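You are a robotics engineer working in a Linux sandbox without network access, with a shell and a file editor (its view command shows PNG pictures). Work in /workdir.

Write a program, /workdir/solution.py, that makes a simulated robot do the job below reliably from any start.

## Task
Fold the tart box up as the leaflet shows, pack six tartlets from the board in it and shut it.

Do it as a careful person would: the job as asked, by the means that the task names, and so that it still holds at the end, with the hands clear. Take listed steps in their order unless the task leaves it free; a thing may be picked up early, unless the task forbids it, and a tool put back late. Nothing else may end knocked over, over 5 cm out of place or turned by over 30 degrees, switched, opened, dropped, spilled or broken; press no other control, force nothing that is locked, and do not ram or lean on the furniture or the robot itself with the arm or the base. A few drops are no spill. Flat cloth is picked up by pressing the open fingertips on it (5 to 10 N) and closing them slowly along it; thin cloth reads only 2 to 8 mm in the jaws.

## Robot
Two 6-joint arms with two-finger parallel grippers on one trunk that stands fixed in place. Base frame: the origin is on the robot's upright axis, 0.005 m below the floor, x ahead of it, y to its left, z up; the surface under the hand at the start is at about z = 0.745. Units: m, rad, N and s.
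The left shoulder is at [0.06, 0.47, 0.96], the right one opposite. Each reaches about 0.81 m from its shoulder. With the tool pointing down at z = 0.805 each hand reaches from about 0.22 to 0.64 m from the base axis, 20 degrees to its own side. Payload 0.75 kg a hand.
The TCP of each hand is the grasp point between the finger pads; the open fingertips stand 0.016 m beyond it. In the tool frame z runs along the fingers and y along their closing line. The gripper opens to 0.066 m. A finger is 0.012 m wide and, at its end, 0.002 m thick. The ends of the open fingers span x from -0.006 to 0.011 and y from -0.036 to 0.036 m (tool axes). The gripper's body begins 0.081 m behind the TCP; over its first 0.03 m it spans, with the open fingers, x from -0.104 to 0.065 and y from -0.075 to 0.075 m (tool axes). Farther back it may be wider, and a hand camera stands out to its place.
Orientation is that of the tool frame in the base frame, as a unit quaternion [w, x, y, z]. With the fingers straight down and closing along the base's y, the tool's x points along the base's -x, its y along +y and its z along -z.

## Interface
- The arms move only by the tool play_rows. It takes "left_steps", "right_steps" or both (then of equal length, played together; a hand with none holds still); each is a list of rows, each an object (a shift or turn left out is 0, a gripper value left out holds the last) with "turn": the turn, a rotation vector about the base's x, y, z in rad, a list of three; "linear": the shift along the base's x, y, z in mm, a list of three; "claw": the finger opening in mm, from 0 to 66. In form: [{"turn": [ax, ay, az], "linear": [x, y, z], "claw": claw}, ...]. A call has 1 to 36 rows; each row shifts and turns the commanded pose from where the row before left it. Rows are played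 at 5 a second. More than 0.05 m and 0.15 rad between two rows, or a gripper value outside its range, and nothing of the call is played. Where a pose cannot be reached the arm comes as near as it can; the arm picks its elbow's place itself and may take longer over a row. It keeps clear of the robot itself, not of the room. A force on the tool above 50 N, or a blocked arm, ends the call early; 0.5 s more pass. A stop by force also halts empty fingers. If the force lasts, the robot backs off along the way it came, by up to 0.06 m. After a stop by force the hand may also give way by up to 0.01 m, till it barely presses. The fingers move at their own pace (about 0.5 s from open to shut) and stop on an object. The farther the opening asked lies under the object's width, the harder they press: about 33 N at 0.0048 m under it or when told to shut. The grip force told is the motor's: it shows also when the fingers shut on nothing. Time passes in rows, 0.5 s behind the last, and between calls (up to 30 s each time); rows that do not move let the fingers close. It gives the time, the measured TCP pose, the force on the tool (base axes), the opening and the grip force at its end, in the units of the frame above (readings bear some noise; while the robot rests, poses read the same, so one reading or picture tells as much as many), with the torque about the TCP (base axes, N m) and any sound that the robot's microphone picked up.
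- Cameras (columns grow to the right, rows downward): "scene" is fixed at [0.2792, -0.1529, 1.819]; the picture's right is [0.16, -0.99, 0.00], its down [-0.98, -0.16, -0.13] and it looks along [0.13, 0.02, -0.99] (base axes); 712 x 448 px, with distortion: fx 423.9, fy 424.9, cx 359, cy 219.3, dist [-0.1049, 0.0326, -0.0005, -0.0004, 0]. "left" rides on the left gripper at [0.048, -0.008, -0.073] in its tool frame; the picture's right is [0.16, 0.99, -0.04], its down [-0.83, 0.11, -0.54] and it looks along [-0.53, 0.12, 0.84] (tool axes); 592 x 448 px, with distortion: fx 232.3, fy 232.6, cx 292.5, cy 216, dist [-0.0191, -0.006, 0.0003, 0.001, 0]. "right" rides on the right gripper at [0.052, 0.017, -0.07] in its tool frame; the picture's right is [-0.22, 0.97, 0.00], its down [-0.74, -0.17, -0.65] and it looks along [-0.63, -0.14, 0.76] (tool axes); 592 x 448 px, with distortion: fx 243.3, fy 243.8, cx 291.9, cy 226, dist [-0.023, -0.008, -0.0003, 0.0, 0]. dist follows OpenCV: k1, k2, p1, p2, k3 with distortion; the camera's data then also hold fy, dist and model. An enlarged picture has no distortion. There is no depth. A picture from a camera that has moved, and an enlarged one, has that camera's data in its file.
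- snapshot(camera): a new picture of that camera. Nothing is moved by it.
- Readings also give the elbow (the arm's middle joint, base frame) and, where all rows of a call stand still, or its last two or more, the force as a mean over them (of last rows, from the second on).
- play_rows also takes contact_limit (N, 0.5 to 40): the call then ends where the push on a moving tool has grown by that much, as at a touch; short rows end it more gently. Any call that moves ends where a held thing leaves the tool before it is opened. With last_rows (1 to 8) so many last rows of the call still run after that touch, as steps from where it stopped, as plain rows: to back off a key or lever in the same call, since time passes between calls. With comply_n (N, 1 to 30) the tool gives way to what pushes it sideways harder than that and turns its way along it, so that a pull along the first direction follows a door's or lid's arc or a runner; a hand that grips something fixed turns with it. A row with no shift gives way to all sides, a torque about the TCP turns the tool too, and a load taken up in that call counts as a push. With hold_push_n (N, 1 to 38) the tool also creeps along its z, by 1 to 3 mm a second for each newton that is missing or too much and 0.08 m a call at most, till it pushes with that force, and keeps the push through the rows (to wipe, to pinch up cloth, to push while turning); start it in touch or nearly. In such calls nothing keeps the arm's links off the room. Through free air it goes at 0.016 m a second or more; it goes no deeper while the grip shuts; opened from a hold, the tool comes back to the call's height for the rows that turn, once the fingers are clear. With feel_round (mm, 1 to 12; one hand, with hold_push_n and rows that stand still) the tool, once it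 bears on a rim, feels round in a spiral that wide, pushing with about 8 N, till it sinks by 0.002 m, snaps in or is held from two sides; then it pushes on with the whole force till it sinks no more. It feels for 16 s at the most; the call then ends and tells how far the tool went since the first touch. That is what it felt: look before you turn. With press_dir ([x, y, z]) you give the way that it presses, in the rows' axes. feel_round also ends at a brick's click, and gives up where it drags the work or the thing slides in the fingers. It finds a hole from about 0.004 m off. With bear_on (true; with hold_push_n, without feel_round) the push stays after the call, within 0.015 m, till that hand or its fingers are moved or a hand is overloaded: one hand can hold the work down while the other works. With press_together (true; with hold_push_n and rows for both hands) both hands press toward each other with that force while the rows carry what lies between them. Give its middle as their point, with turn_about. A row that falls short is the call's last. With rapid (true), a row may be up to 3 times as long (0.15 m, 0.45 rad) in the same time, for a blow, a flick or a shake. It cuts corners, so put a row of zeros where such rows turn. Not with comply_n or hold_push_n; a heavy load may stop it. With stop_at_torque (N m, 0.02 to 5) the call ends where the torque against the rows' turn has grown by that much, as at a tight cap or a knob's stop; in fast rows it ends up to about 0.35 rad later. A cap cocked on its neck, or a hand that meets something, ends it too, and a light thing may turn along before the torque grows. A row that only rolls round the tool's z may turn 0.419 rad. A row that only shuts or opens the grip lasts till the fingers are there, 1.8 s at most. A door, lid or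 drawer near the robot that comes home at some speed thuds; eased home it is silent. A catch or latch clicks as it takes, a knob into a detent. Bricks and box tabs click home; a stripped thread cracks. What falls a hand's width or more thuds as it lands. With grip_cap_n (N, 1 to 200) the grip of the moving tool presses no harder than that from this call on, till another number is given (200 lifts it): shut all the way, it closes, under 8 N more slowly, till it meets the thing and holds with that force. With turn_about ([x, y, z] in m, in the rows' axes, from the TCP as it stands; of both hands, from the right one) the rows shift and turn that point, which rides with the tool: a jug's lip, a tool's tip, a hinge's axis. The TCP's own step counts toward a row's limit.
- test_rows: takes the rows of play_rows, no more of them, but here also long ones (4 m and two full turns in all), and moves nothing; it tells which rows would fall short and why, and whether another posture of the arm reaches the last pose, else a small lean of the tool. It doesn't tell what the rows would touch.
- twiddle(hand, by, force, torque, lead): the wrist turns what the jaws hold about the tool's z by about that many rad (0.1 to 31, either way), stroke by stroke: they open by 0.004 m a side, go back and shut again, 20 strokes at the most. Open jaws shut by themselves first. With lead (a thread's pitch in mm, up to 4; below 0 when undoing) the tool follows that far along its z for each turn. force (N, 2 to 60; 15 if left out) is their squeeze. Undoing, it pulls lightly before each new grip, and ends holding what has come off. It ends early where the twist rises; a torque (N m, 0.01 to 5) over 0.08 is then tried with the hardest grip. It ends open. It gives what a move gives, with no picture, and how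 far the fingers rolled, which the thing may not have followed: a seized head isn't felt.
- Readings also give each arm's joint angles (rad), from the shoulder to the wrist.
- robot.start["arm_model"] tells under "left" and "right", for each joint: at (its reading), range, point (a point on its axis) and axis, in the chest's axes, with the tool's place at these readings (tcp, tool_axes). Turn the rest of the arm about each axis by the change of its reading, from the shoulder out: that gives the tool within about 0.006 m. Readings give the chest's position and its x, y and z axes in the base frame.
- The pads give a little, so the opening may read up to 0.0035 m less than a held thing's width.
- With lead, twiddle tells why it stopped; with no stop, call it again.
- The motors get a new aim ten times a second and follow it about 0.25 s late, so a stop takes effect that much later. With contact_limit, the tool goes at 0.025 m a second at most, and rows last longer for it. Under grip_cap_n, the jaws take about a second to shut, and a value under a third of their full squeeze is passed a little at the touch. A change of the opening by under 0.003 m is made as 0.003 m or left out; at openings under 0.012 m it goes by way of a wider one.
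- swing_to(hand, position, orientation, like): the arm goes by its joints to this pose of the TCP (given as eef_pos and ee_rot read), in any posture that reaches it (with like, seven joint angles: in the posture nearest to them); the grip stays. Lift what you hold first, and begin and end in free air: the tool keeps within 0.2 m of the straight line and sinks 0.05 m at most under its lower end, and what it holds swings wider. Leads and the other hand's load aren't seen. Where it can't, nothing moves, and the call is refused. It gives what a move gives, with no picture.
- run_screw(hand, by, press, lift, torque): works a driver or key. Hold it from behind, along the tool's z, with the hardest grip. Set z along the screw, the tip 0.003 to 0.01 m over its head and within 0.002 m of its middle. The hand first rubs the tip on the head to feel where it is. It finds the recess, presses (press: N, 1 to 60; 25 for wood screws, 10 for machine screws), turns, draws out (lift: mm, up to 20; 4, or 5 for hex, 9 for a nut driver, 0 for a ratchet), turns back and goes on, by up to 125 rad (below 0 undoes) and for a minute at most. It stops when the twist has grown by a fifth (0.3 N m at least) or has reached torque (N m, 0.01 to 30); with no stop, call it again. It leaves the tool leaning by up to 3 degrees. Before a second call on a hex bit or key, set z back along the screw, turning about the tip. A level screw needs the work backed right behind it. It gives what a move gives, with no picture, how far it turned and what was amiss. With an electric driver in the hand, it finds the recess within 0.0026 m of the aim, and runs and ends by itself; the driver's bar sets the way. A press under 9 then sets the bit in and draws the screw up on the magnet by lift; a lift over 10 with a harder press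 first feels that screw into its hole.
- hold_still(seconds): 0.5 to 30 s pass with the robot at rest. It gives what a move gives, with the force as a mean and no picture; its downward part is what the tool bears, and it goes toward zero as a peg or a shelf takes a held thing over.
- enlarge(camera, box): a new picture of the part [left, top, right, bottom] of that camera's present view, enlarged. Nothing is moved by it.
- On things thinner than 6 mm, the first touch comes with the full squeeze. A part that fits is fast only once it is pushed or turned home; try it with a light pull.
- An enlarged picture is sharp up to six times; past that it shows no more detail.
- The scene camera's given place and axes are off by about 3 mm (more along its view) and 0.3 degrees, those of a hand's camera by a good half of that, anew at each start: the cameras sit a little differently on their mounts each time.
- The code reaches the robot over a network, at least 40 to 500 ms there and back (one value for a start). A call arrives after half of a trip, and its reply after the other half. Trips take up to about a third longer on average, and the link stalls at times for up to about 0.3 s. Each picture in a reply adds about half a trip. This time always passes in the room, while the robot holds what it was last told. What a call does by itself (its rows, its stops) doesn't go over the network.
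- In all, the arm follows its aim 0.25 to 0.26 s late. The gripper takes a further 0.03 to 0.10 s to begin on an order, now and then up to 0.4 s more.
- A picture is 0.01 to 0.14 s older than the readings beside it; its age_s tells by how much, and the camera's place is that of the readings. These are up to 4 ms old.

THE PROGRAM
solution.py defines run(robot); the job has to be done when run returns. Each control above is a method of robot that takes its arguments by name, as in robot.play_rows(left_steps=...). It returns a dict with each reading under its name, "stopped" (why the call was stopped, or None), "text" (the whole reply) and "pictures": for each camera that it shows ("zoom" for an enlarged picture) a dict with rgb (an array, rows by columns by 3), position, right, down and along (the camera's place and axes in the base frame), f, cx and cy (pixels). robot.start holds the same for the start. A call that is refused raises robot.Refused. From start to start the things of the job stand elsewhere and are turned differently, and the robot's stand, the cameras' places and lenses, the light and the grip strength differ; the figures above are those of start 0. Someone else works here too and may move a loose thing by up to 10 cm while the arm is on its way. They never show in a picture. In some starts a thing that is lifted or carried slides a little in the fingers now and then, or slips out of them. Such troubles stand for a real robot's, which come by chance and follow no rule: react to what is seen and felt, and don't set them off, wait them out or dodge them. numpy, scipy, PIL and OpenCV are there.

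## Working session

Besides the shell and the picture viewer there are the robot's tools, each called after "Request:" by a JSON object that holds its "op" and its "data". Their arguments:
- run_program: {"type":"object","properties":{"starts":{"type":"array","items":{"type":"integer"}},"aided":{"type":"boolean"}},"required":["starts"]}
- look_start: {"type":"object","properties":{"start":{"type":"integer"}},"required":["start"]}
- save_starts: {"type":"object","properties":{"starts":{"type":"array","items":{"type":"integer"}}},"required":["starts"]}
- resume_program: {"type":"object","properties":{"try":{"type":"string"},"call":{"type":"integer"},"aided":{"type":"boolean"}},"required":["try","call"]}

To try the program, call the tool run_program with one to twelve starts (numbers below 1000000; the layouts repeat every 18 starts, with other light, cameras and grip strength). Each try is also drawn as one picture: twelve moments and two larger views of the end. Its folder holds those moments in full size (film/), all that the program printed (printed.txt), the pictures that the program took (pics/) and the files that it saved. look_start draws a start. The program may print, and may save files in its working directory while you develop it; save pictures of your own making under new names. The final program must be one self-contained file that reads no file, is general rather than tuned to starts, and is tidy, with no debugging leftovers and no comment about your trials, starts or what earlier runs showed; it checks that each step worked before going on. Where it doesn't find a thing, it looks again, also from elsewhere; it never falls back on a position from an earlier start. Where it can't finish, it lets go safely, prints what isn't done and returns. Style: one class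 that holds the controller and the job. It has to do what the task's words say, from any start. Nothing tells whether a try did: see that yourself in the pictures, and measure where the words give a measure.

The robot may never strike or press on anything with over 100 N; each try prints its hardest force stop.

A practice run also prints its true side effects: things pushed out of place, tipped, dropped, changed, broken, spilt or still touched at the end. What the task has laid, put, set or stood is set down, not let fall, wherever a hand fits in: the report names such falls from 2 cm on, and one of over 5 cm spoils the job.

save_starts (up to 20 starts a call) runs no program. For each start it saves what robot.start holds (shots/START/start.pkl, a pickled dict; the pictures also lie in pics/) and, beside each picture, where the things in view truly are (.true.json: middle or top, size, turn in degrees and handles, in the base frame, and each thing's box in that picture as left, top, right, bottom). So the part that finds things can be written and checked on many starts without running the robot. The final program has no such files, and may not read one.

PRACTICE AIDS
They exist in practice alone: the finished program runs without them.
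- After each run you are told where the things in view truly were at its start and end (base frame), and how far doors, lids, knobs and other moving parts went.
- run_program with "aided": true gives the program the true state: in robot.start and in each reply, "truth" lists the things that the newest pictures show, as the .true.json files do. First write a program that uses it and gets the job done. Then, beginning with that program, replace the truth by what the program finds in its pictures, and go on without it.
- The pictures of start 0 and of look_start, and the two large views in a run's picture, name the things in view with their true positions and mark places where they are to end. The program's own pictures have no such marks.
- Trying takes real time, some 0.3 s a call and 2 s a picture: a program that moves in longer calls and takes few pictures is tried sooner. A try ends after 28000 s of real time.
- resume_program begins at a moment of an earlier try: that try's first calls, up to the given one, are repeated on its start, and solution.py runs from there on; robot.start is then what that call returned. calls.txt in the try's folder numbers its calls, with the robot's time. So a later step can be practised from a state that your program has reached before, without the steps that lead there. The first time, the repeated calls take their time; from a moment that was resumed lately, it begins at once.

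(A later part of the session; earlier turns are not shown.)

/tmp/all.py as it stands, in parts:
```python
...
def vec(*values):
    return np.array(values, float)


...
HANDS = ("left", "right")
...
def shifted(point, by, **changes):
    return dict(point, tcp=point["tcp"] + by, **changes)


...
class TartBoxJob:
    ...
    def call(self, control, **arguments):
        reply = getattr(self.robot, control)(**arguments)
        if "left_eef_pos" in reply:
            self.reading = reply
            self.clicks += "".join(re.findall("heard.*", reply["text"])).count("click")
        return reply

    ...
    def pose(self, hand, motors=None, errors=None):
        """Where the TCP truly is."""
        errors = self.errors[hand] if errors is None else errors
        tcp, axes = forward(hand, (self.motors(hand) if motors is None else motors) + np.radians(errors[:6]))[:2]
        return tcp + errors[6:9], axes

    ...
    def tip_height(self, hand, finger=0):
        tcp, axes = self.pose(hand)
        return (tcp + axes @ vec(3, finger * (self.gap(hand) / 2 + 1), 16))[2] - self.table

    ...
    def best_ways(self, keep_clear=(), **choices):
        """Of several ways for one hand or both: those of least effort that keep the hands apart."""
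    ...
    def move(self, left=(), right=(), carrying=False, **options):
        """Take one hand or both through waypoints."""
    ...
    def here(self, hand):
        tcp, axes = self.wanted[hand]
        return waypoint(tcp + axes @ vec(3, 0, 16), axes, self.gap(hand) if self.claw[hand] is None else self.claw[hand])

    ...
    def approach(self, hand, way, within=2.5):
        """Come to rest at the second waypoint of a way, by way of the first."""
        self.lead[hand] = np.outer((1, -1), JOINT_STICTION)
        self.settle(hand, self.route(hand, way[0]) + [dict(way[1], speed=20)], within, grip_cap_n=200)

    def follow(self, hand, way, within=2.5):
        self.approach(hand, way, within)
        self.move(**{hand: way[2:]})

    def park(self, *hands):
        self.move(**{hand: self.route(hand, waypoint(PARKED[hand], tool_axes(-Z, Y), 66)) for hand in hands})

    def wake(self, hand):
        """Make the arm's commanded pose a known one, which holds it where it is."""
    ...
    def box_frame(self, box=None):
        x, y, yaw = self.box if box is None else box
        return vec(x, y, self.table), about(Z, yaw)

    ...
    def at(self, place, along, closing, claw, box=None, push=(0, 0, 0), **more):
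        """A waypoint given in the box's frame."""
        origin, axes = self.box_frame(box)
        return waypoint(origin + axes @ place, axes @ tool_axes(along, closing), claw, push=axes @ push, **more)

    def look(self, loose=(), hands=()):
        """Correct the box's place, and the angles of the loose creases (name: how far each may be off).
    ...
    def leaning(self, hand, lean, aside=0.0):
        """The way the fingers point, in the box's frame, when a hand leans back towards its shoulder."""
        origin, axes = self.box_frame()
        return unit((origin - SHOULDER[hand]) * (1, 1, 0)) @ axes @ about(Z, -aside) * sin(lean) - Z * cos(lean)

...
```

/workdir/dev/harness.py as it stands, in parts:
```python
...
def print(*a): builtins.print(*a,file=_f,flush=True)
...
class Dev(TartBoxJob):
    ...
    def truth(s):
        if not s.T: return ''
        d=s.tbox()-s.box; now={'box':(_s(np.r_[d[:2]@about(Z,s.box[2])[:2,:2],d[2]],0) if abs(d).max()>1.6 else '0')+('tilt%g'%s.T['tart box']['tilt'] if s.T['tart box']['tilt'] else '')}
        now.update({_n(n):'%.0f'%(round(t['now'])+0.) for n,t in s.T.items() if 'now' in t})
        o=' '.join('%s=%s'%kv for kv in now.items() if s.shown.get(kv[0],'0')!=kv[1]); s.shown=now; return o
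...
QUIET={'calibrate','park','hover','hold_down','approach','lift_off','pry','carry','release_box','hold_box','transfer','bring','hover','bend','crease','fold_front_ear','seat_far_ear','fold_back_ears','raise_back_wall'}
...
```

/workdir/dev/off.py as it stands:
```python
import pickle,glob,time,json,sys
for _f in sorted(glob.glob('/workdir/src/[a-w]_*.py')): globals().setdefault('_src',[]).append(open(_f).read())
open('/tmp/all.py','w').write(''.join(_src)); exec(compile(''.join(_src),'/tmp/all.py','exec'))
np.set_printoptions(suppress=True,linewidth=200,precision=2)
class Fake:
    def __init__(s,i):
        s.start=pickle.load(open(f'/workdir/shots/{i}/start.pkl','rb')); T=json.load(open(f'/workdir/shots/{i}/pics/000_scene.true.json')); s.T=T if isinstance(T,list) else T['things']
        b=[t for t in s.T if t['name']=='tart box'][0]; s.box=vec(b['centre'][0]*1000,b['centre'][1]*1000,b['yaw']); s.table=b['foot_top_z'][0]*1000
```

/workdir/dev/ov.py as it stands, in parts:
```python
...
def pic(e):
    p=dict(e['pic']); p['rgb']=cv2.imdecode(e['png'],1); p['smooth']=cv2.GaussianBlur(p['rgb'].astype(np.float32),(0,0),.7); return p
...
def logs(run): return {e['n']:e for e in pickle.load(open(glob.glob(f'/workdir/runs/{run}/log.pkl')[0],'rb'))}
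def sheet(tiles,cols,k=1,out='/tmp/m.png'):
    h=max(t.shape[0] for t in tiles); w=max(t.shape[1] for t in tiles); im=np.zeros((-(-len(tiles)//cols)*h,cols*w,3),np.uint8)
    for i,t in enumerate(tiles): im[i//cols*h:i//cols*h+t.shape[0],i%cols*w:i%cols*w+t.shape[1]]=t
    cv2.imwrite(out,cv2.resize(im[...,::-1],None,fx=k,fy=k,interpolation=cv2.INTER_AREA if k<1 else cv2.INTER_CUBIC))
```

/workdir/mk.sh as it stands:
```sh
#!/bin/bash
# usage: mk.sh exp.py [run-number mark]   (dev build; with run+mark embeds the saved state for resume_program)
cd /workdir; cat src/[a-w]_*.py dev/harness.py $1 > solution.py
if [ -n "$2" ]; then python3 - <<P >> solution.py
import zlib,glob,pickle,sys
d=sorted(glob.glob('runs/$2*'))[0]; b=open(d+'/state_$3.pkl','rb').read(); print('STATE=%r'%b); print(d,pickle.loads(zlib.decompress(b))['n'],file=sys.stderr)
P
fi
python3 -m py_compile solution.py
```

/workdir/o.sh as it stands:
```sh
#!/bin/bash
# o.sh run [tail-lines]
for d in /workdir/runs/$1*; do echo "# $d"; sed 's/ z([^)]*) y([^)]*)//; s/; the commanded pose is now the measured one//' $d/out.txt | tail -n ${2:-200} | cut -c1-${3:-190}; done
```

```bash
cd /workdir && ./o.sh 103; cat > /tmp/a.py <<'E'
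exec(open('dev/ov.py').read())
L=logs('103_start33'); sheet([cv2.resize(pic(e)['rgb'],(500,380)) for e in list(L.values())[1:4]],3)
E
python3 /tmp/a.py
```

```text
# /workdir/runs/103_start33
92 exp: R(73.9 -169.1 4.8) F(7 7 -6) g0.0/20 ls=76 lfe=80
93 exp: R(74.3 -169.4 11.8) F(7 6 -6) g0.0/20 box=0tilt1 fw=1
94 exp: R(74.5 -169.0 21.6) F(6 6 -6) g0.0/21 box=0tilt3
96 look (3 -1 0)  264/37 box=(-2 1 -0)tilt3
97 exp: R(68.9 -168.7 21.0) F(4 5 -5) g10.0/0 box=(-3 -4 -0)tilt2 wt=1 iw=1
98 exp: R(69.4 -168.8 21.4) F(7 6 -6) g20.0/0 box=(-2 -7 -0)tilt1
== mark end 99 t=306
```

View /tmp/m.png

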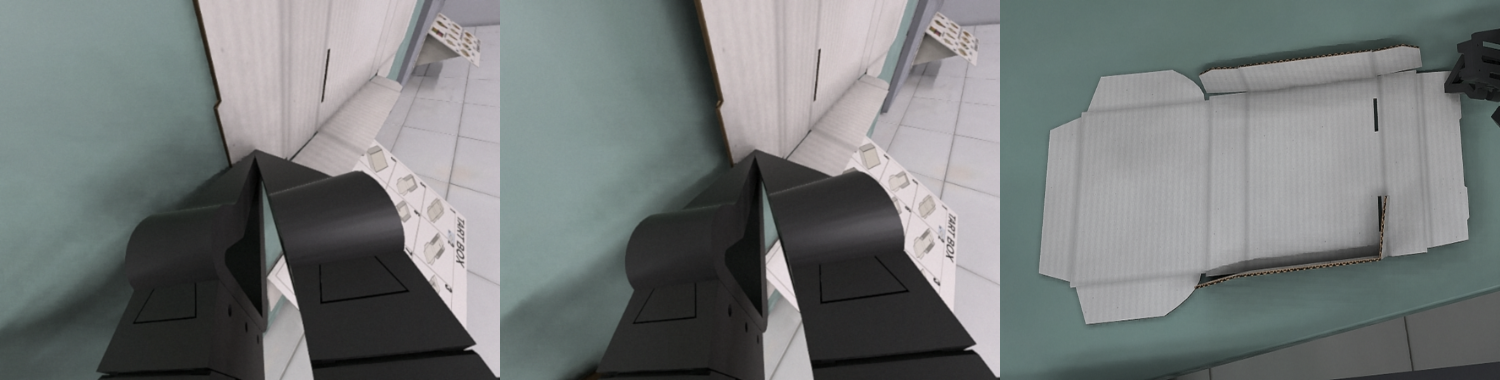

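```bash
cd /workdir && cat > dev/x3.py <<'E'
AIDED=False
QUIET|={'exp','stuck','free'}
def exp(g):
    for h in HANDS: g.wanted[h]=g.pose(h); g.push[h]=np.zeros(3)
    g.wake('left'); g.park('left'); g.wake('right'); g.angles['left front ear']=80; g.look()
    g.follow('left',g.best_ways(left=[[g.at(vec(0,0,z),-Z,c,66,push=-Z*p,speed=5) for z,p in((70,0),(12,0),(3,0),(3,20))] for c in (X,-X,Y,-Y)]))
    def stuck():
        g.call('snapshot',camera='right'); a=[g.T[n]['now'] for n in ('front wall','wall top','inner wall')]; return round(a[0]+.4*(a[1]+a[2]),1)
    def free(p):
        B=g.box_frame()[1]; o=[]
        for d in (8,16,24,34):
            g.move(right=[shifted(p,B@vec(0,-d,0))]); o.append((round(((g.pose('right')[0]-p['tcp'])@B)[1]),stuck()))
        print('   slide',o,g.truth()); return o[-1][1]<2.5
    p=shifted(dict(g.here('right'),claw=0,speed=4),Z*13); g.move(right=[p]); print('first',stuck())
    if not free(p): return
    for lean,name,claw in ((48,'in',0),(48,'hor',0),(48,'hor',24),(30,'in',0),(30,'hor',0),(58,'in',0)):
        al=g.leaning('right',lean); c=Y if name=='in' else np.cross(al,Z); res=[]
        for f in (6,11,16,22,30):
            way=g.best_ways(right=[[g.at(vec(10,-170,z),al,c*s,claw,push=-Z*p,speed=5) for z,p in((40,0),(14,0),(3,0),(3,f/2),(3,f),(3,f),(3,f))] for s in (1,-1)])
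            if f==6: g.approach('right',way,3)
            g.move(right=way[2:]); z=g.tip_height('right'); F=g.reading['right_contact_force'][2]
            g.move(right=[way[2],way[1]]); s=stuck(); res.append('%d:F%.0f z%.1f s%g'%(f,F,z,s))
            if s>2.5: break
        print(lean,name,claw,res)
        if s>2.5 and not free(way[1]): return
E
./mk.sh dev/x3.py 102_start33 sides
```

```text
runs/102_start33 86
```

Request:
{"op": "resume_program", "data": {"try": "102_start33", "call": 94, "aided": true}}

```text
start 33: the program ran to its end; ended at 314 s after 17 calls; force stops 0; side effects: tart box is still touched; tart box inner is still touched; picture: runs/104_start33/film.png
truly, at the start (base frame, m): tart box middle [0.407, 0.137, 0.733], turned -8.0 degrees; tartlet middle [0.531, -0.232, 0.755], turned -52.0 degrees; tart box inside top [0.408, 0.139, 0.735], turned -8.0 degrees; tartlet middle [0.598, -0.152, 0.755], turned 95.0 degrees; tartlet middle [0.498, -0.154, 0.755], turned -68.0 degrees; tartlet middle [0.621, -0.255, 0.755], turned 143.0 degrees; tartlet middle [0.533, -0.092, 0.755], turned 136.0 degrees; tartlet middle [0.664, -0.207, 0.755], turned -11.0 degrees; tart box left side middle [0.288, 0.154, 0.733], turned to 0.0 degrees (shut 90.0, open 0.0); tart box left front ear middle [0.273, 0.042, 0.733], turned to -0.0 degrees (shut 90.0, open 0.0); tart box front wall middle [0.392, 0.028, 0.733], turned to -0.0 degrees (shut 90.0, open 0.0); board middle [0.584, -0.193, 0.738], turned -130.0 degrees; tart box wall top middle [0.389, 0.002, 0.733], turned to -0.0 degrees (shut 90.0, open 0.0); tart box left back ear middle [0.303, 0.262, 0.733], turned to 0.0 degrees (shut 90.0, open 0.0); tart box inner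 wall middle [0.385, -0.025, 0.733], turned to 0.0 degrees (shut 90.0, open 0.0); tart box back wall middle [0.422, 0.247, 0.733], turned to -0.0 degrees (shut 90.0, open 0.0)
truly, at the end (base frame, m): tart box middle [0.388, 0.24, 0.733], turned -5.0 degrees; tartlet middle [0.531, -0.232, 0.755], turned -52.0 degrees; tart box inside top [0.388, 0.241, 0.735], turned -5.0 degrees; tartlet middle [0.598, -0.152, 0.755], turned 95.0 degrees; tartlet middle [0.498, -0.154, 0.755], turned -68.0 degrees; tartlet middle [0.621, -0.255, 0.755], turned 143.0 degrees; tartlet middle [0.533, -0.092, 0.755], turned 136.0 degrees; tartlet middle [0.664, -0.207, 0.755], turned -11.0 degrees; tart box right front ear middle [0.485, 0.119, 0.755], turned to -7.5 degrees (shut 90.0, open 0.0); tart box inner wall middle [0.375, 0.078, 0.747], turned to 1.5 degrees (shut 90.0, open 0.0); tart box wall top middle [0.377, 0.104, 0.741], turned to 2.4 degrees (shut 90.0, open 0.0); tart box right side middle [0.491, 0.231, 0.756], turned to 73.4 degrees (shut 90.0, open 0.0); tart box left side middle [0.286, 0.248, 0.756], turned to 75.6 degrees (shut 90.0, open 0.0); tart box front wall middle [0.379, 0.13, 0.737], turned to 9.1 degrees (shut 90.0, open 0.0); tart box back wall middle [0.397, 0.349, 0.733], turned to 0.2 degrees (shut 90.0, open 0.0); tart box left front ear middle [0.306, 0.158, 0.763], turned to 79.9 degrees (shut 90.0, open 0.0)
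truly, parts that move: tart box left side turns from 90 (shut) to 0 (open) degrees: 0 at the start, 0 to 75.6 on the way, 75.6 at the end; tart box left front ear turns from 90 (shut) to 0 (open) degrees: -0 at the start, -0 to 80 on the way, 79.9 at the end; tart box front wall turns from 90 (shut) to 0 (open) degrees: -0 at the start, -0 to 9.5 on the way, 9.1 at the end; tart box wall top turns from 90 (shut) to 0 (open) degrees: -0 at the start, -0.2 to 4.4 on the way, 2.4 at the end; tart box left back ear turns from 90 (shut) to 0 (open) degrees: 0 at the start, 0 to 0 on the way, 0 at the end; tart box inner wall turns from 90 (shut) to 0 (open) degrees: 0 at the start, 0 to 3.2 on the way, 1.5 at the end; tart box back wall turns from 90 (shut) to 0 (open) degrees: -0 at the start, -0.1 to 0.2 on the way, 0.2 at the end; tart box right front ear turns from 90 (shut) to 0 (open) degrees: -4.8 at the start, -7.6 to -4.7 on the way, -7.5 at the end
```

```bash
cd /workdir && ./o.sh 104 | grep -v '^plan'
```

```text
# /workdir/runs/104_start33
91 look (1 1 0)  274/22 ls=76 lfe=80
first 7.9
   slide [(0, 9.6), (-2, 10.4), (-6, 10.7), (-11, 11.1)] box=(-6 -9 -4) fw=10 wt=2 iw=2 rfe=-8 rs=73
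== mark end 103 t=314
```

```bash
cd /workdir && wc src/* && cat src/a_head* src/c_ctl* && cat dev/x1.py dev/harness.py mk.sh
```

```text
  168   982  6910 src/a_head.py
  126   928  6565 src/b_vis.py
  330  2321 18327 src/c_ctl.py
  164  1026  9391 src/d_see.py
   75   620  5128 src/e_plan.py
  151  1101  8945 src/f_flap.py
  162  1168  9424 src/g_front.py
   78   506  3989 src/h_back.py
  150  1008  9114 src/i_pack.py
   73   516  4380 src/j_shut.py
 1477 10176 82173 total
"""Fold the tart box, pack six tartlets in it and shut it."""
import re

import cv2
import numpy as np
from scipy.spatial.transform import Rotation


def vec(*values):
    return np.array(values, float)


def unit(v):
    v = np.asarray(v, float)
    return v / (np.linalg.norm(v, axis=-1, keepdims=True) + 1e-12)


def sin(degrees):
    return np.sin(np.radians(degrees))


def cos(degrees):
    return np.cos(np.radians(degrees))


def bearing(v):
    return np.degrees(np.arctan2(v[1], v[0]))


def turn(rotation_vector):
    return cv2.Rodrigues(np.asarray(rotation_vector, float))[0]


def about(axis, degrees):
    return turn(np.radians(degrees) * np.asarray(axis, float))


def rotvec(matrix):
    return Rotation.from_matrix(matrix).as_rotvec()


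def tool_axes(along, closing):
    """The tool's orientation from the way its fingers point and the line they close on."""
    z = unit(along)
    y = unit(closing - z * (closing @ z))
    return np.c_[np.cross(y, z), y, z]


X, Y, Z = np.eye(3)
HANDS = ("left", "right")

# The arms. All lengths in this program are in mm.
SHOULDER = {"left": vec(60, 470, 960), "right": vec(60, -470, 960)}
JOINT_SIGN = {"left": vec(-1, 1, 1, -1, 1, -1), "right": np.ones(6)}
UPPER_ARM, FOREARM, HAND, ELBOW_CRANK = 305.85, 300.0, 199.8, 0.196
JOINT_LOW = vec(-3.054, -1.815, 0.26, -3.054, 0.26, -3.054)      # elbow and wrist stay short of straight
JOINT_HIGH = vec(3.054, 1.22, 3.106, 3.054, 2.199, 3.054)
JOINT_GIVE = 0.05                                               # how far past these a joint may stray
JOINT_STICTION = vec(3.8, 12.5, 8.5, 3, 2.5, 5) / 1000          # rad
JOINT_STIFFNESS = vec(90, 235, 220, 70, 130, 25) * 1000         # N mm / rad


def forward(hand, q):
    """The TCP's place and axes, and the Jacobian of its place and turn."""
    swivel = turn(Z * q[0])
    elbow = SHOULDER[hand] + swivel @ turn(Y * (q[1] + ELBOW_CRANK)) @ Z * UPPER_ARM
    forearm = swivel @ turn(Y * (q[1] + q[2])) @ turn(Z * q[3])
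    wrist = elbow + forearm[:, 2] * FOREARM
    axes = forearm @ turn(Y * q[4]) @ turn(Z * q[5])
    tcp = wrist + axes[:, 2] * HAND
    spins = np.array([Z, swivel[:, 1], swivel[:, 1], forearm[:, 2], forearm[:, 1], axes[:, 2]])
    pivots = np.array([SHOULDER[hand], SHOULDER[hand], elbow, wrist, wrist, wrist])
    return tcp, axes, spins, pivots


def inverse(hand, tcp, axes):
    """The joint angles for a TCP pose, or None beyond the arm's length."""
    wrist = tcp - axes[:, 2] * HAND - SHOULDER[hand]
    c = (wrist @ wrist - UPPER_ARM ** 2 - FOREARM ** 2) / (2 * UPPER_ARM * FOREARM)
    if abs(c) > 1:
        return None
    bend = np.arccos(c)
    swivel = np.arctan2(wrist[1], wrist[0])
    lift = np.arctan2(np.hypot(*wrist[:2]), wrist[2]) - np.arctan2(FOREARM * np.sin(bend), UPPER_ARM + FOREARM * c)
    m = (turn(Z * swivel) @ turn(Y * (lift + bend))).T @ axes
    return vec(swivel, lift - ELBOW_CRANK, bend + ELBOW_CRANK, np.arctan2(m[1, 2], m[0, 2]),
               np.arccos(np.clip(m[2, 2], -1, 1)), np.arctan2(m[2, 1], -m[2, 0]))


# The blank, laid flat: x runs across it, y from the front wall to the lid, and the origin is under the
# middle of the base. Each panel: its parent, the way out over its crease, the crease's distance, its corners.
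CARD = 3.2


def strip(near_half, near, far_half, far):
    return [(-near_half, near), (near_half, near), (far_half, far), (-far_half, far)]


PANELS = {
    "base": (None, Y, 0, strip(96.5, -86.5, 96.5, 86.5)),
    "front wall": ("base", -Y, 86.5, strip(98.1, -86.5, 98.1, -133.5)),
    "wall top": ("front wall", -Y, 133.5, strip(93.8, -133.5, 93.5, -140.5)),
    "inner wall": ("wall top", -Y, 140.5, strip(93.5, -140.5, 90.8, -185.3)),
    "back wall": ("base", Y, 86.5, strip(96.6, 86.5, 96.6, 134.3)),
    "lid": ("back wall", Y, 134.3, strip(92.7, 134.3, 92.7, 297)),
    "lid flap": ("lid", Y, 297, strip(87.6, 297, 75.3, 336)),
}
SIDES = {-1: "left", 1: "right"}
for _sign, _side in SIDES.items():
    for _name, _parent, _out, _crease, _corners in (
            ("side", "base", X * _sign, 96.5, [(96.5, -83.5), (143.7, -83.5), (143.7, 83.5), (96.5, 83.5)]),
            ("front ear", _side + " side", -Y, 83.3, [(100.3, -83.3), (100.3, -143), (131.4, -143), (141.7, -123.2), (141.7, -83.3)]),
            ("back ear", _side + " side", Y, 83.3, [(100.3, 83.3), (100.3, 138), (131.5, 138), (141.7, 117.8), (141.7, 83.3)]),
            ("tab", "inner wall", -Y, 185.3, [(35.5, -185.3), (38, -188.3), (68.5, -188.3), (71, -185.3)]),
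            ("lid wing", "lid", X * _sign, 92.7, [(92.7, 138), (107, 146.7), (115, 155), (123.3, 167.5), (131.3, 183.5),
                                                 (131.3, 275), (92.7, 290.5)])):
        PANELS[_side + " " + _name] = (_parent, _out, _crease, [(x * _sign, y) for x, y in _corners])
LID_ANGLES = {"back wall": 3, "lid": 6, "lid flap": 8}
SIDE_WALLS = ("left side", "right side")
FRONT_STEPS = SIDE_WALLS + ("left front ear", "right front ear", "front")
CREASES = [name for name in PANELS if name != "base" and not name.endswith("tab")]


def rest_angle(folded):
    """What is left of a fold when the card has sprung back."""
    return 0.63 * (folded - 12)


def on_lid(above, span):
    """A fingertip's y and z on the lid, `span` from its crease, when it is `above` degrees from shut."""
    return vec(86.5, 49.4) + span * vec(-cos(above), sin(above)) + 2.6 * vec(sin(above), cos(above))


def on_lid_flap(above, folded):
    return on_lid(above, 162.7) - on_lid(above, 0) + on_lid(above - folded, 26)


def panel_frames(angles):
    """For each panel, the turn and shift that take it from the flat blank to the box with these crease angles."""
    frames = {"base": (np.eye(3), np.zeros(3))}
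    for name, (parent, out, crease, _) in list(PANELS.items())[1:]:
        axes, shift = frames[parent]
        if angles.get(name):
            fold, pivot = about(vec(out[1], -out[0], 0), angles[name]), out * crease + Z * CARD / 2
            axes, shift = axes @ fold, shift + axes @ (pivot - fold @ pivot)
        frames[name] = axes, shift
    return frames


def panel_edges(corners):
    """Start, end and outward normal of each edge of a convex panel, halfway through the card."""
    start = np.c_[corners, np.full(len(corners), CARD / 2)]
    end = np.roll(start, -1, 0)
    out = unit(np.cross(end - start, Z))
    return start, end, out * np.sign(((start - start.mean(0)) * out).sum(1))[:, None]


def rim_points(spacing=4.0):
    """Points along all panels' edges: panel number, place and outward normal."""
    found = []
    for number, panel in enumerate(PANELS.values()):
        for a, b, out in zip(*panel_edges(panel[3])):
            count = int(np.linalg.norm(b - a) / spacing) - 1
            found += [(number, a + (b - a) * (k + 1) / (count + 1), out) for k in range(count)]
    return [np.array(column) for column in zip(*found)]


RIM_PANEL, RIM_POINT, RIM_OUT = rim_points()


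class Trouble(Exception):
    """A step did not go as it should."""


def gravity_sag(hand, q):
    """How far each joint gives under the arm's weight."""
    _, axes, spins, pivots = forward(hand, q)
    links = (unit(pivots[2] - pivots[1]), unit(pivots[3] - pivots[2]), axes[:, 2])
    gives = (vec(0, 13, 0, 0, 0, 0), vec(0, 9, 10, 0, 0, 0), vec(0, 3, 3, 6, 6, 0))
    return (sum(spins @ np.cross(link, -Z) * give for link, give in zip(links, gives)) + vec(0, 0, 3, 0, 2, 0)) / 1000


def waypoint(at, axes, claw, finger=0, gap=None, push=(0, 0, 0), speed=20.0):
    """A fingertip (finger -1 or 1, 0 for midway) at a place, pushing with a force, reached at `speed` mm a row."""
    tip = vec(3, finger * ((claw if gap is None else gap) / 2 + 1), 16)
    return dict(tcp=at - axes @ tip, axes=axes, tip=tip, claw=float(claw), push=np.asarray(push, float), speed=speed)


def backed(point, by, claw):
    return dict(point, tcp=point["tcp"] - point["axes"][:, 2] * by, claw=claw, push=np.zeros(3), speed=20.0)


def shifted(point, by, **changes):
    return dict(point, tcp=point["tcp"] + by, **changes)


def taking(point, opening):
    """The way in to pinch something at a waypoint."""
    return [backed(point, 50, opening), backed(point, 0, opening)] + [backed(point, 0, 0)] * 4


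def leaving(point):
    """The way to ease a pinch and draw back."""
    return [backed(point, 0, claw) for claw in (0, 8, 14, 24, 24)] + [backed(point, 45, 24)]


def pinching(way, opening):
    return taking(way[0], opening) + way + leaving(way[-1])


BOARD, TARTLET_HEIGHT, TARTLET_RADIUS, FILLING_RADIUS = 12.0, 22.0, 25.0, 19.8
TARTLET_GRIP = 44.0     # the opening at which the fingers hold a tartlet without denting it
CARRY_HEIGHT = 64.0     # of a tartlet's foot, which just clears the walls
SEATS = np.array([(x, y, CARD) for x in (0, 56, -56) for y in (-31, 33)])
PLINTH_EDGE, PLINTH_TOP = 181.0, 875.0
BEYOND_REACH = 1000.0
HARDEST_PUSH = 41.0     # N, as the motors feel it
HAND_HULL = np.array([(x, y, z) for x, half, z in ((3, 36, 16), (-18, 22, -38), (24, 22, -38), (-25, 70, -75), (25, 70, -75), (-25, 70, -115),
                                                   (25, 70, -115), (-115, 25, -100), (-115, 25, -145), (50, 25, -70), (-30, 35, -200), (30, 35, -200))
                      for y in (-half, half)], float)
HAND_BALLS = np.array([(3, 0, 0, 20), (0, -25, -45, 35), (0, 25, -45, 35), (0, -55, -95, 32), (0, 0, -95, 35), (0, 55, -95, 32),
                       (-85, 0, -122, 38), (57, 0, -78, 28), (0, 0, -150, 48), (0, 0, -200, 48)], float)
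PARKED = {"left": vec(240, 660, 980), "right": vec(260, -520, 980)}
LANE = (300.0, 410.0)
ARM_ERRORS = vec(*[2.5] * 6, 8, 8, 8, 1.5, 1.5, 1.5, 0.2, 0.2, 0.2)
CELL = 4.0
GRID = np.dstack(np.meshgrid(np.arange(60, 900, CELL), np.arange(-600, 1000, CELL), indexing="ij"))


def on_grid(image, places):
    cells = np.clip(np.round((places[..., :2] - GRID[0, 0]) / CELL).astype(int), 0, np.array(image.shape[:2]) - 1)
    return image[cells[..., 0], cells[..., 1]]


def depth_in(mask):
    return CELL * cv2.distanceTransform(mask.astype(np.uint8), cv2.DIST_L2, 5)


def on_boxes(boxes, x, y):
    """Where a point of the box lies on the table, for each of several places of the box."""
    c, s = cos(boxes[:, 2]), sin(boxes[:, 2])
    return boxes[:, :2] + np.c_[x * c - y * s, x * s + y * c]


def finger_room(point, posts):
    """How far the fingers are from upright posts (x, y, top, radius)."""
    skin = np.array([(3 + (5.5 + 0.39 * up) * across, side * (point["claw"] / 2 + 2 + 0.36 * up), 16 - up)
                     for up in (0, 7, 14, 26, 38, 50) for across in (-1, 0, 1) for side in (-1, 1)])
    away = (point["tcp"] + skin @ point["axes"].T)[:, None] - posts[:, :3]
    return np.maximum(np.linalg.norm(away[..., :2], axis=2) - posts[:, 3], away[..., 2]).min()


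def hand_balls(way):
    return np.array([point["tcp"] + HAND_BALLS[:, :3] @ point["axes"].T for point in way])


def room_between(left, right):
    return (np.linalg.norm(left[:, None, :, None] - right[None, :, None], axis=-1) - HAND_BALLS[:, 3:] - HAND_BALLS[:, 3]).min()


class TartBoxJob:
    def __init__(self, robot):
        self.robot = robot
        self.reading = robot.start
        self.errors = {hand: np.zeros(15) for hand in HANDS}    # joint zeros, base shift, camera shift and turn
        self.commanded = {hand: self.read_pose(hand) for hand in HANDS}
        self.wanted = {hand: self.pose(hand) for hand in HANDS}
        self.claw = {hand: None for hand in HANDS}
        self.push = {hand: np.zeros(3) for hand in HANDS}
        self.lead = {hand: np.outer((1, -1), JOINT_STICTION) for hand in HANDS}    # of the command, going up and down
        self.heading = {hand: np.zeros(6) for hand in HANDS}
        self.clicks = 0
        self.table = 745.0
        self.box = np.zeros(3)                                  # x, y, yaw
        self.angles = dict.fromkeys(CREASES, 0.0)
        self.heights = np.zeros(GRID.shape[:2])                 # of what else stands on the table
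        self.filled = np.zeros(len(SEATS), bool)

    # ---- Arms

    def call(self, control, **arguments):
        reply = getattr(self.robot, control)(**arguments)
        if "left_eef_pos" in reply:
            self.reading = reply
            self.clicks += "".join(re.findall("heard.*", reply["text"])).count("click")
        return reply

    def read_pose(self, hand):
        w, x, y, z = self.reading[hand + "_ee_rot"]
        return np.array(self.reading[hand + "_eef_pos"]) * 1000, Rotation.from_quat([x, y, z, w]).as_matrix()

    def motors(self, hand):
        coarse = np.delete(self.reading[hand + "_joint angles"], 2) * JOINT_SIGN[hand]
        fine = inverse(hand, *self.read_pose(hand))
        return fine if fine is not None and abs(fine - coarse).max() < 0.02 else coarse

    def pose(self, hand, motors=None, errors=None):
        """Where the TCP truly is."""
        errors = self.errors[hand] if errors is None else errors
        tcp, axes = forward(hand, (self.motors(hand) if motors is None else motors) + np.radians(errors[:6]))[:2]
        return tcp + errors[6:9], axes

    def gap(self, hand):
        return float(np.clip(self.reading[hand + "_finger_gap"] * 1000, 0, 66))

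    def tip_height(self, hand, finger=0):
        tcp, axes = self.pose(hand)
        return (tcp + axes @ vec(3, finger * (self.gap(hand) / 2 + 1), 16))[2] - self.table

    def joints(self, hand, tcp, axes, margin=0.0):
        """The motor angles that truly give this pose, or None where the arm can't take it."""
        q = inverse(hand, tcp - self.errors[hand][6:9], axes)
        if q is None:
            return None
        q = q - np.radians(self.errors[hand][:6])
        return q if (q > JOINT_LOW + margin).all() and (q < JOINT_HIGH - margin).all() else None

    def shortfall(self, hand, point, margin=0.0):
        """How much too near the plinth or the things on the table the hand comes at a waypoint."""
        q = self.joints(hand, point["tcp"], point["axes"], margin)
        if q is None:
            return BEYOND_REACH
        tcp, axes = self.command(hand, q, point["push"])
        hull = point["tcp"] + HAND_HULL @ point["axes"].T
        both = np.r_[hull, tcp + HAND_HULL @ axes.T]
        plinth = np.minimum(PLINTH_EDGE + 40 * margin - both[:, 0], PLINTH_TOP - both[:, 2])
        things = self.table + 5 + 60 * margin + on_grid(self.heights, hull[2:]) - hull[2:, 2]
        return max(plinth.max(), things.max() / 3, 0.0)

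    def can_reach(self, hand, point, margin=0.15):
        return not self.shortfall(hand, point, margin)

    def effort(self, hand, way):
        """How awkward a way is: out of reach, near the arm's limits, much leaning, or much turning of the wrist."""
< truncated lines 347-379 >
...ace, axes, opening) as one call takes. Returns the rest, and why it stopped."""
        rows, done = {hand + "_steps": [] for hand in commands[0]}, []
        for number, command in enumerate(commands):
            steps = {hand: (tcp - self.commanded[hand][0], rotvec(axes @ self.commanded[hand][1].T)) for hand, (tcp, axes, _) in command.items()}
            count = int(max(max(np.linalg.norm(shift) / 49, np.linalg.norm(spin) / 0.148) for shift, spin in steps.values())) + 1
            if len(done) + count > 36:
                break
            for hand, (tcp, axes, claw) in command.items():
                row = {"linear": list(steps[hand][0] / count), "turn": list(steps[hand][1] / count)}
                rows[hand + "_steps"] += [row if claw in (None, self.claw[hand]) else dict(row, claw=claw)] + [row] * (count - 1)
                self.commanded[hand], self.claw[hand] = (tcp, axes), claw
            done += [number] * count
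        reply = self.call("play_rows", **rows, **options)
        if reply["stopped"] or "out of reach" in reply["text"]:
            for hand in commands[0]:
                self.wake(hand)
        if not reply["stopped"]:
            return commands[done[-1] + 1:], None
        row = re.search(r"stopped in row (\d+)", reply["text"])
        return commands[done[:int(row[1]) if row else None][-1]:], reply["stopped"]

    def path(self, hand, way):
        """Joint angles, opening and push, row by row. A waypoint with no speed is reached by the joints' own way."""
        (tcp, axes), push = self.wanted[hand], self.push[hand]
        q = self.joints(hand, tcp, axes, -JOINT_GIVE)
        steps = [(self.motors(hand) if q is None else q, self.claw[hand], push)]
        for point in way:
            begin, q0 = tcp + axes @ point["tip"], steps[-1][0]
            shift, spin = point["tcp"] + point["axes"] @ point["tip"] - begin, rotvec(point["axes"] @ axes.T)
            q1 = self.joints(hand, point["tcp"], point["axes"], -JOINT_GIVE)
            if q1 is None:
                raise Trouble(f"the {hand} arm can't reach there")
            if point["speed"]:
                count = int(max(np.linalg.norm(shift) / point["speed"], np.linalg.norm(spin) / 0.1)) + 1
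            else:
                count = int(max(np.linalg.norm(shift) / 40, np.linalg.norm(spin) / 0.13, abs(q1 - q0).max() / 0.18)) + 1
            eased = point is way[-1] and np.linalg.norm(shift) > 8 * count
            for part in np.r_[1:count, [count - 0.4, count - 0.1] if eased else [], count] / count:
                now = turn(spin * part) @ axes
                q = self.joints(hand, begin + shift * part - now @ point["tip"], now, -JOINT_GIVE) if point["speed"] else q0 + (q1 - q0) * part
                if q is None or abs(q - steps[-1][0]).max() > 1:
                    raise Trouble(f"the {hand} arm can't follow that way")
                steps.append((q, point["claw"], push + (point["push"] - push) * part))
            tcp, axes, push = point["tcp"], point["axes"], point["push"]
        return steps

    def move(self, left=(), right=(), carrying=False, **options):
        """Take one hand or both through waypoints."""
        ways = {hand: list(way) for hand, way in zip(HANDS, (left, right)) if len(way)}
        paths = {hand: self.path(hand, way) for hand, way in ways.items()}
        tracks = {hand: [] for hand in ways}
        for hand, path in paths.items():
            if path[-1][1] != path[-2][1]:
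                path.append(path[-1])
            # The fingers answer a row sooner than the arm does, so they are told a row later.
            for (q_before, claw, _), (q, _, push) in zip(path, path[1:]):
                self.heading[hand] = np.clip(self.heading[hand] + (q - q_before) / 0.002, -1, 1)
                tracks[hand].append((*self.command(hand, q, push), claw))
            last = ways[hand][-1]
            self.wanted[hand], self.push[hand] = (last["tcp"], last["axes"]), last["push"]
        commands = [{hand: track[min(k, len(track) - 1)] for hand, track in tracks.items()} for k in range(max(map(len, tracks.values())))]
        stops = 0
        while commands:
            commands, why = self.play(commands, options)
            stops += bool(why)
            # Card that parts from a finger while it is being folded stops a call too; the fold then goes on.
            if why and (carrying or stops > 4 or "left the tool" not in why):
                for hand in ways:
                    self.wanted[hand], self.push[hand] = self.pose(hand), np.zeros(3)
                raise Trouble(why)

    def settle(self, hand, way, within=1.5, **options):
        """Move through free air, then nudge the joints that friction has left off their aim."""
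        for _ in range(4):
            self.move(**{hand: way}, **options)
            off = self.joints(hand, *self.wanted[hand], -JOINT_GIVE) - self.motors(hand)
            heading, usual = self.heading[hand], np.outer((1, -1), JOINT_STICTION)
            learnt = np.array([heading == 1, heading == -1]) * off * np.where(off * heading > 0, 0.7, 0.4)
            self.lead[hand] = np.clip(self.lead[hand] + learnt, usual - 0.012, usual + 0.012)
            if np.linalg.norm(self.pose(hand)[0] - self.wanted[hand][0]) < within:
                return
            self.heading[hand], way = np.where(abs(off) > 0.001, np.sign(off), 0), way[-1:]

    def here(self, hand):
        tcp, axes = self.wanted[hand]
        return waypoint(tcp + axes @ vec(3, 0, 16), axes, self.gap(hand) if self.claw[hand] is None else self.claw[hand])

    def aloft(self, hand, point):
        """The waypoint raised clear of the box, and drawn towards the shoulder as far as the arm needs it."""
        top = max(place_points(panel_frames(self.angles), RIM_PANEL, RIM_POINT)[:, 2].max(), 50) + 35
        tcp = point["tcp"] + Z * max(self.table + top - (point["tcp"] + HAND_HULL @ point["axes"].T)[:, 2].min(), 0)
        for back in range(0, 100, 8):
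            nearer = tcp + unit((SHOULDER[hand] - tcp + HAND * point["axes"][:, 2]) * (1, 1, 0)) * back
            q = self.joints(hand, nearer, point["axes"])
            if q is not None and q[2] > JOINT_LOW[2] + 0.1:
                return dict(point, tcp=nearer, push=np.zeros(3), speed=0)
        return dict(point, speed=0)

    def route(self, hand, point):
        """The way to a waypoint over everything that lies on the table."""
        ends = [self.aloft(hand, self.here(hand)), self.aloft(hand, point)]
        first, last = (self.joints(hand, end["tcp"], end["axes"]) for end in ends)
        if first is None or last is None:
            return [ends[1], dict(point, speed=0)]
        middle = [self.pose(hand, q) for q in np.linspace(first, last, int(abs(last - first).max() / 0.7) + 2)[1:-1]]
        return [ends[0], *(self.aloft(hand, dict(ends[1], tcp=tcp, axes=axes)) for tcp, axes in middle), ends[1], dict(point, speed=0)]

    def travel(self, hand, point):
        self.move(**{hand: self.route(hand, point) + [point]})

    def approach(self, hand, way, within=2.5):
        """Come to rest at the second waypoint of a way, by way of the first."""
        self.lead[hand] = np.outer((1, -1), JOINT_STICTION)
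        self.settle(hand, self.route(hand, way[0]) + [dict(way[1], speed=20)], within, grip_cap_n=200)

    def follow(self, hand, way, within=2.5):
        self.approach(hand, way, within)
        self.move(**{hand: way[2:]})

    def park(self, *hands):
        self.move(**{hand: self.route(hand, waypoint(PARKED[hand], tool_axes(-Z, Y), 66)) for hand in hands})

    def wake(self, hand):
        """Make the arm's commanded pose a known one, which holds it where it is."""
        self.heading[hand], self.claw[hand] = np.zeros(6), None
        tcp, axes = self.commanded[hand] = self.command(hand, self.motors(hand), np.zeros(3))
        x, y, z, w = Rotation.from_matrix(axes).as_quat()
        try:
            self.call("swing_to", hand=hand, position=list(tcp / 1000), orientation=[w, x, y, z], like=list(self.reading[hand + "_joint angles"]))
        except self.robot.Refused as e:
            print("REFUSED", e)  # DEV
            self.commanded[hand] = self.read_pose(hand)
AIDED=False
QUIET|={'tuck_lid_flap','lower_lid'}
def survey(g):
    for h in HANDS: g.wake(h)
    g.park(*HANDS); g.map_table(g.find_blank())
    if g.T: g.tbox()
    g.calibrate('left',8); g.park('left'); g.calibrate('right',6); g.park('right'); g.look()
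STAGES=[('cal',survey),('sides',Dev.fold_sides),('front',Dev.fold_front),('back',Dev.fold_back),('packed',Dev.pack),('shut',Dev.shut_lid)]
def exp(g):
    names=[n for n,_ in STAGES]
    for n,f in STAGES[names.index(g.stage)+1 if STATE else 0:]: f(g); g.mark(n)


import zlib, pickle, builtins, traceback, time
np.set_printoptions(suppress=True, linewidth=200, precision=1)
_f=open('out.txt','w')
def print(*a): builtins.print(*a,file=_f,flush=True)
_s=lambda a,k=1:'('+' '.join('%.*f'%(k,x) for x in a)+')'
_n=lambda n:''.join(w[0] for w in n.split())
class Dev(TartBoxJob):
    def __init__(s,robot):
        super().__init__(robot); s.n=0; s.T={}; s.log=[]; s.tips={h:0 for h in HANDS}; s.shown={}; s.t0=None; s.quiet=False; s.looking=None; s.take(robot.start)
    def take(s,r):
        for t in r.get('truth',[]):
            if t['name']!='tartlet': s.T[t['name'].replace('tart box ','')]=t
        N={t['name']:t for t in r.get('truth',[])}
        if 'tart box lid' in N and 'tart box' in N and 'tart box back wall' not in N:
            b=N['tart box']; d=(np.array(N['tart box lid']['pivot'])-b['centre'])*1000@about(Z,b['yaw']); s.T['back wall']=dict(now=bearing((d[1]-86.5,d[2]-b['tilt']*1.5))-b['tilt'])
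        if 'truth' in r: s.fresh=[t['name'].replace('tart box ','') for t in r['truth']]; s.tarts=[t for t in r['truth'] if t['name']=='tartlet']
    def call(s,c,**k):
        s.n+=1; r=super().call(c,**k); s.take(r)
        if c!='snapshot' and c!='enlarge':
            extra=[l for l in r['text'].split('\n') if not l.startswith(('time','left_','right_','chest','left joints','right joints','stops so far','head pan'))]
            if extra: print('  !!',[e[:200] for e in extra])
        return r
    def tbox(s):
        b=s.T['tart box']; t=vec(b['centre'][0]*1000,b['centre'][1]*1000,b['yaw'])
        if s.t0 is None: s.t0=s.box-t
        return t+s.t0
    def truth(s):
        if not s.T: return ''
        d=s.tbox()-s.box; now={'box':(_s(np.r_[d[:2]@about(Z,s.box[2])[:2,:2],d[2]],0) if abs(d).max()>1.6 else '0')+('tilt%g'%s.T['tart box']['tilt'] if s.T['tart box']['tilt'] else '')}
        now.update({_n(n):'%.0f'%(round(t['now'])+0.) for n,t in s.T.items() if 'now' in t})
        o=' '.join('%s=%s'%kv for kv in now.items() if s.shown.get(kv[0],'0')!=kv[1]); s.shown=now; return o
    def sync(s,box=True):
        s.angles.update({n:t['now'] for n,t in s.T.items() if n in s.angles})
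        if box: s.box=s.tbox()
    def move(s,left=(),right=(),**k):
        import sys; fr=sys._getframe(1); n=s.n
        while fr.f_code.co_name in ('settle','travel','follow'): fr=fr.f_back
        tag=fr.f_code.co_name; K=SPLIT.get(tag)
        if K and (not len(left) or not len(right)):
            for i in range(0,max(len(left),len(right)),K): s.move1(tag,left[i:i+K],right[i:i+K],**k)
        else: s.move1(tag,left,right,**k)
    def move1(s,tag,left,right,**k):
        n=s.n
        try: super().move(left,right,**k)
        finally:
            for h,w in zip(HANDS,(left,right)):
                if len(w): SERVO.append((s.n,tag,h,s.joints(h,*s.wanted[h]),s.motors(h),s.heading[h].copy(),s.lead[h].copy(),s.push[h],s.reading[h+'_contact_force']))
            o='%d %s:'%(s.n,tag); c,B=s.box_frame()
            for h,w in zip(HANDS,(left,right)):
                if not len(w):
                    if tag in SPLIT and s.push[h].any(): o+=' %sF%s'%(h[0],_s(s.reading[h+'_contact_force']@B,0))
                    continue
                p,R=s.pose(h); g=s.gap(h); sd=np.sign(w[-1]['tip'][1]); tp=lambda k:_s((p+R@vec(3,k*(g/2+1),16)-c)@B)
                o+=' %s%s%s F%s g%.1f/%.0f'%(h[0].upper(),tp(sd),tp(-sd) if sd else '',_s(s.reading[h+'_contact_force']@B,0),g,s.reading[h+'_grip_force'])+(' z%s y%s'%(_s(R[:,2]@B,2),_s(R[:,1]@B,2)) if tag in SPLIT else '')
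            if s.n>n and not s.quiet and tag not in QUIET: print(o,s.truth())
    def picture(s,camera,reply=None):
        p=super().picture(camera,reply)
        if reply is not s.robot.start: s.log.append(dict(n=s.n,pic={k:v for k,v in p.items() if k not in('smooth','rgb')},png=cv2.imencode('.png',p['rgb'])[1],state=s.state(),look=s.looking,motors={h:s.motors(h) for h in HANDS},gaps={h:s.gap(h) for h in HANDS}))
        return p
    def state(s): return pickle.loads(pickle.dumps({k:v for k,v in s.__dict__.items() if k not in('overview','robot','log','reading','heights','room','support','board')}))
    def close_up(s,*a):
        p=super().close_up(*a)
        if s.looking and AIDED: s.sync(False)
        return p
    def look(s,*a,**k):
        b=s.box.copy(); an=dict(s.angles); s.looking=(s.n,a,k)
        if AIDED: s.sync(False)
        try: r=super().look(*a,**k)
        finally: s.looking=None
        d=s.box-b
        print('%d look'%s.n,_s(np.r_[d[:2]@about(Z,b[2])[:2,:2],d[2]],0),' '.join('%s~%.0f'%(_n(n),s.angles[n]) for n in dict(a[0] if a else ())),'%d/%d'%(r[1].sum(),r[2].sum()),s.truth())
        if AIDED:
            s.sync(False); d=s.tbox()-s.box
            if abs(d).max()>4: s.sync()
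        return r
    def mark(s,name): open('state_%s.pkl'%name,'wb').write(zlib.compress(pickle.dumps({**s.state(),**{k:np.minimum(s.__dict__[k],250).astype(s.__dict__[k].dtype).round() for k in ('heights','room','support','board') if k in s.__dict__},'stage':name}))); print('== mark',name,s.n,'t=%.0f'%s.reading['time'])
SERVO=[]; SPLIT={}
QUIET={'calibrate','park','hover','hold_down','approach','lift_off','pry','carry','release_box','hold_box','transfer','bring','hover','bend','crease','fold_front_ear','seat_far_ear','fold_back_ears','raise_back_wall'}
STATE=None; AIDED=True
def run(robot):
    g=Dev(robot)
    if STATE: g.__dict__.update(pickle.loads(zlib.decompress(STATE))); g.take(robot.start); g.overview=g.picture('scene')
    try: exp(g)
    except Trouble as e: print('TROUBLE',e,[f.name for f in traceback.extract_tb(e.__traceback__)])
    except Exception: print(traceback.format_exc()[-700:])
    finally: g.mark('end'); pickle.dump(g.log,open('log.pkl','wb')); pickle.dump(SERVO,open('servo.pkl','wb'))
#!/bin/bash
# usage: mk.sh exp.py [run-number mark]   (dev build; with run+mark embeds the saved state for resume_program)
cd /workdir; cat src/[a-w]_*.py dev/harness.py $1 > solution.py
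if [ -n "$2" ]; then python3 - <<P >> solution.py
import zlib,glob,pickle,sys
d=sorted(glob.glob('runs/$2*'))[0]; b=open(d+'/state_$3.pkl','rb').read(); print('STATE=%r'%b); print(d,pickle.loads(zlib.decompress(b))['n'],file=sys.stderr)
P
fi
python3 -m py_compile solution.py
```

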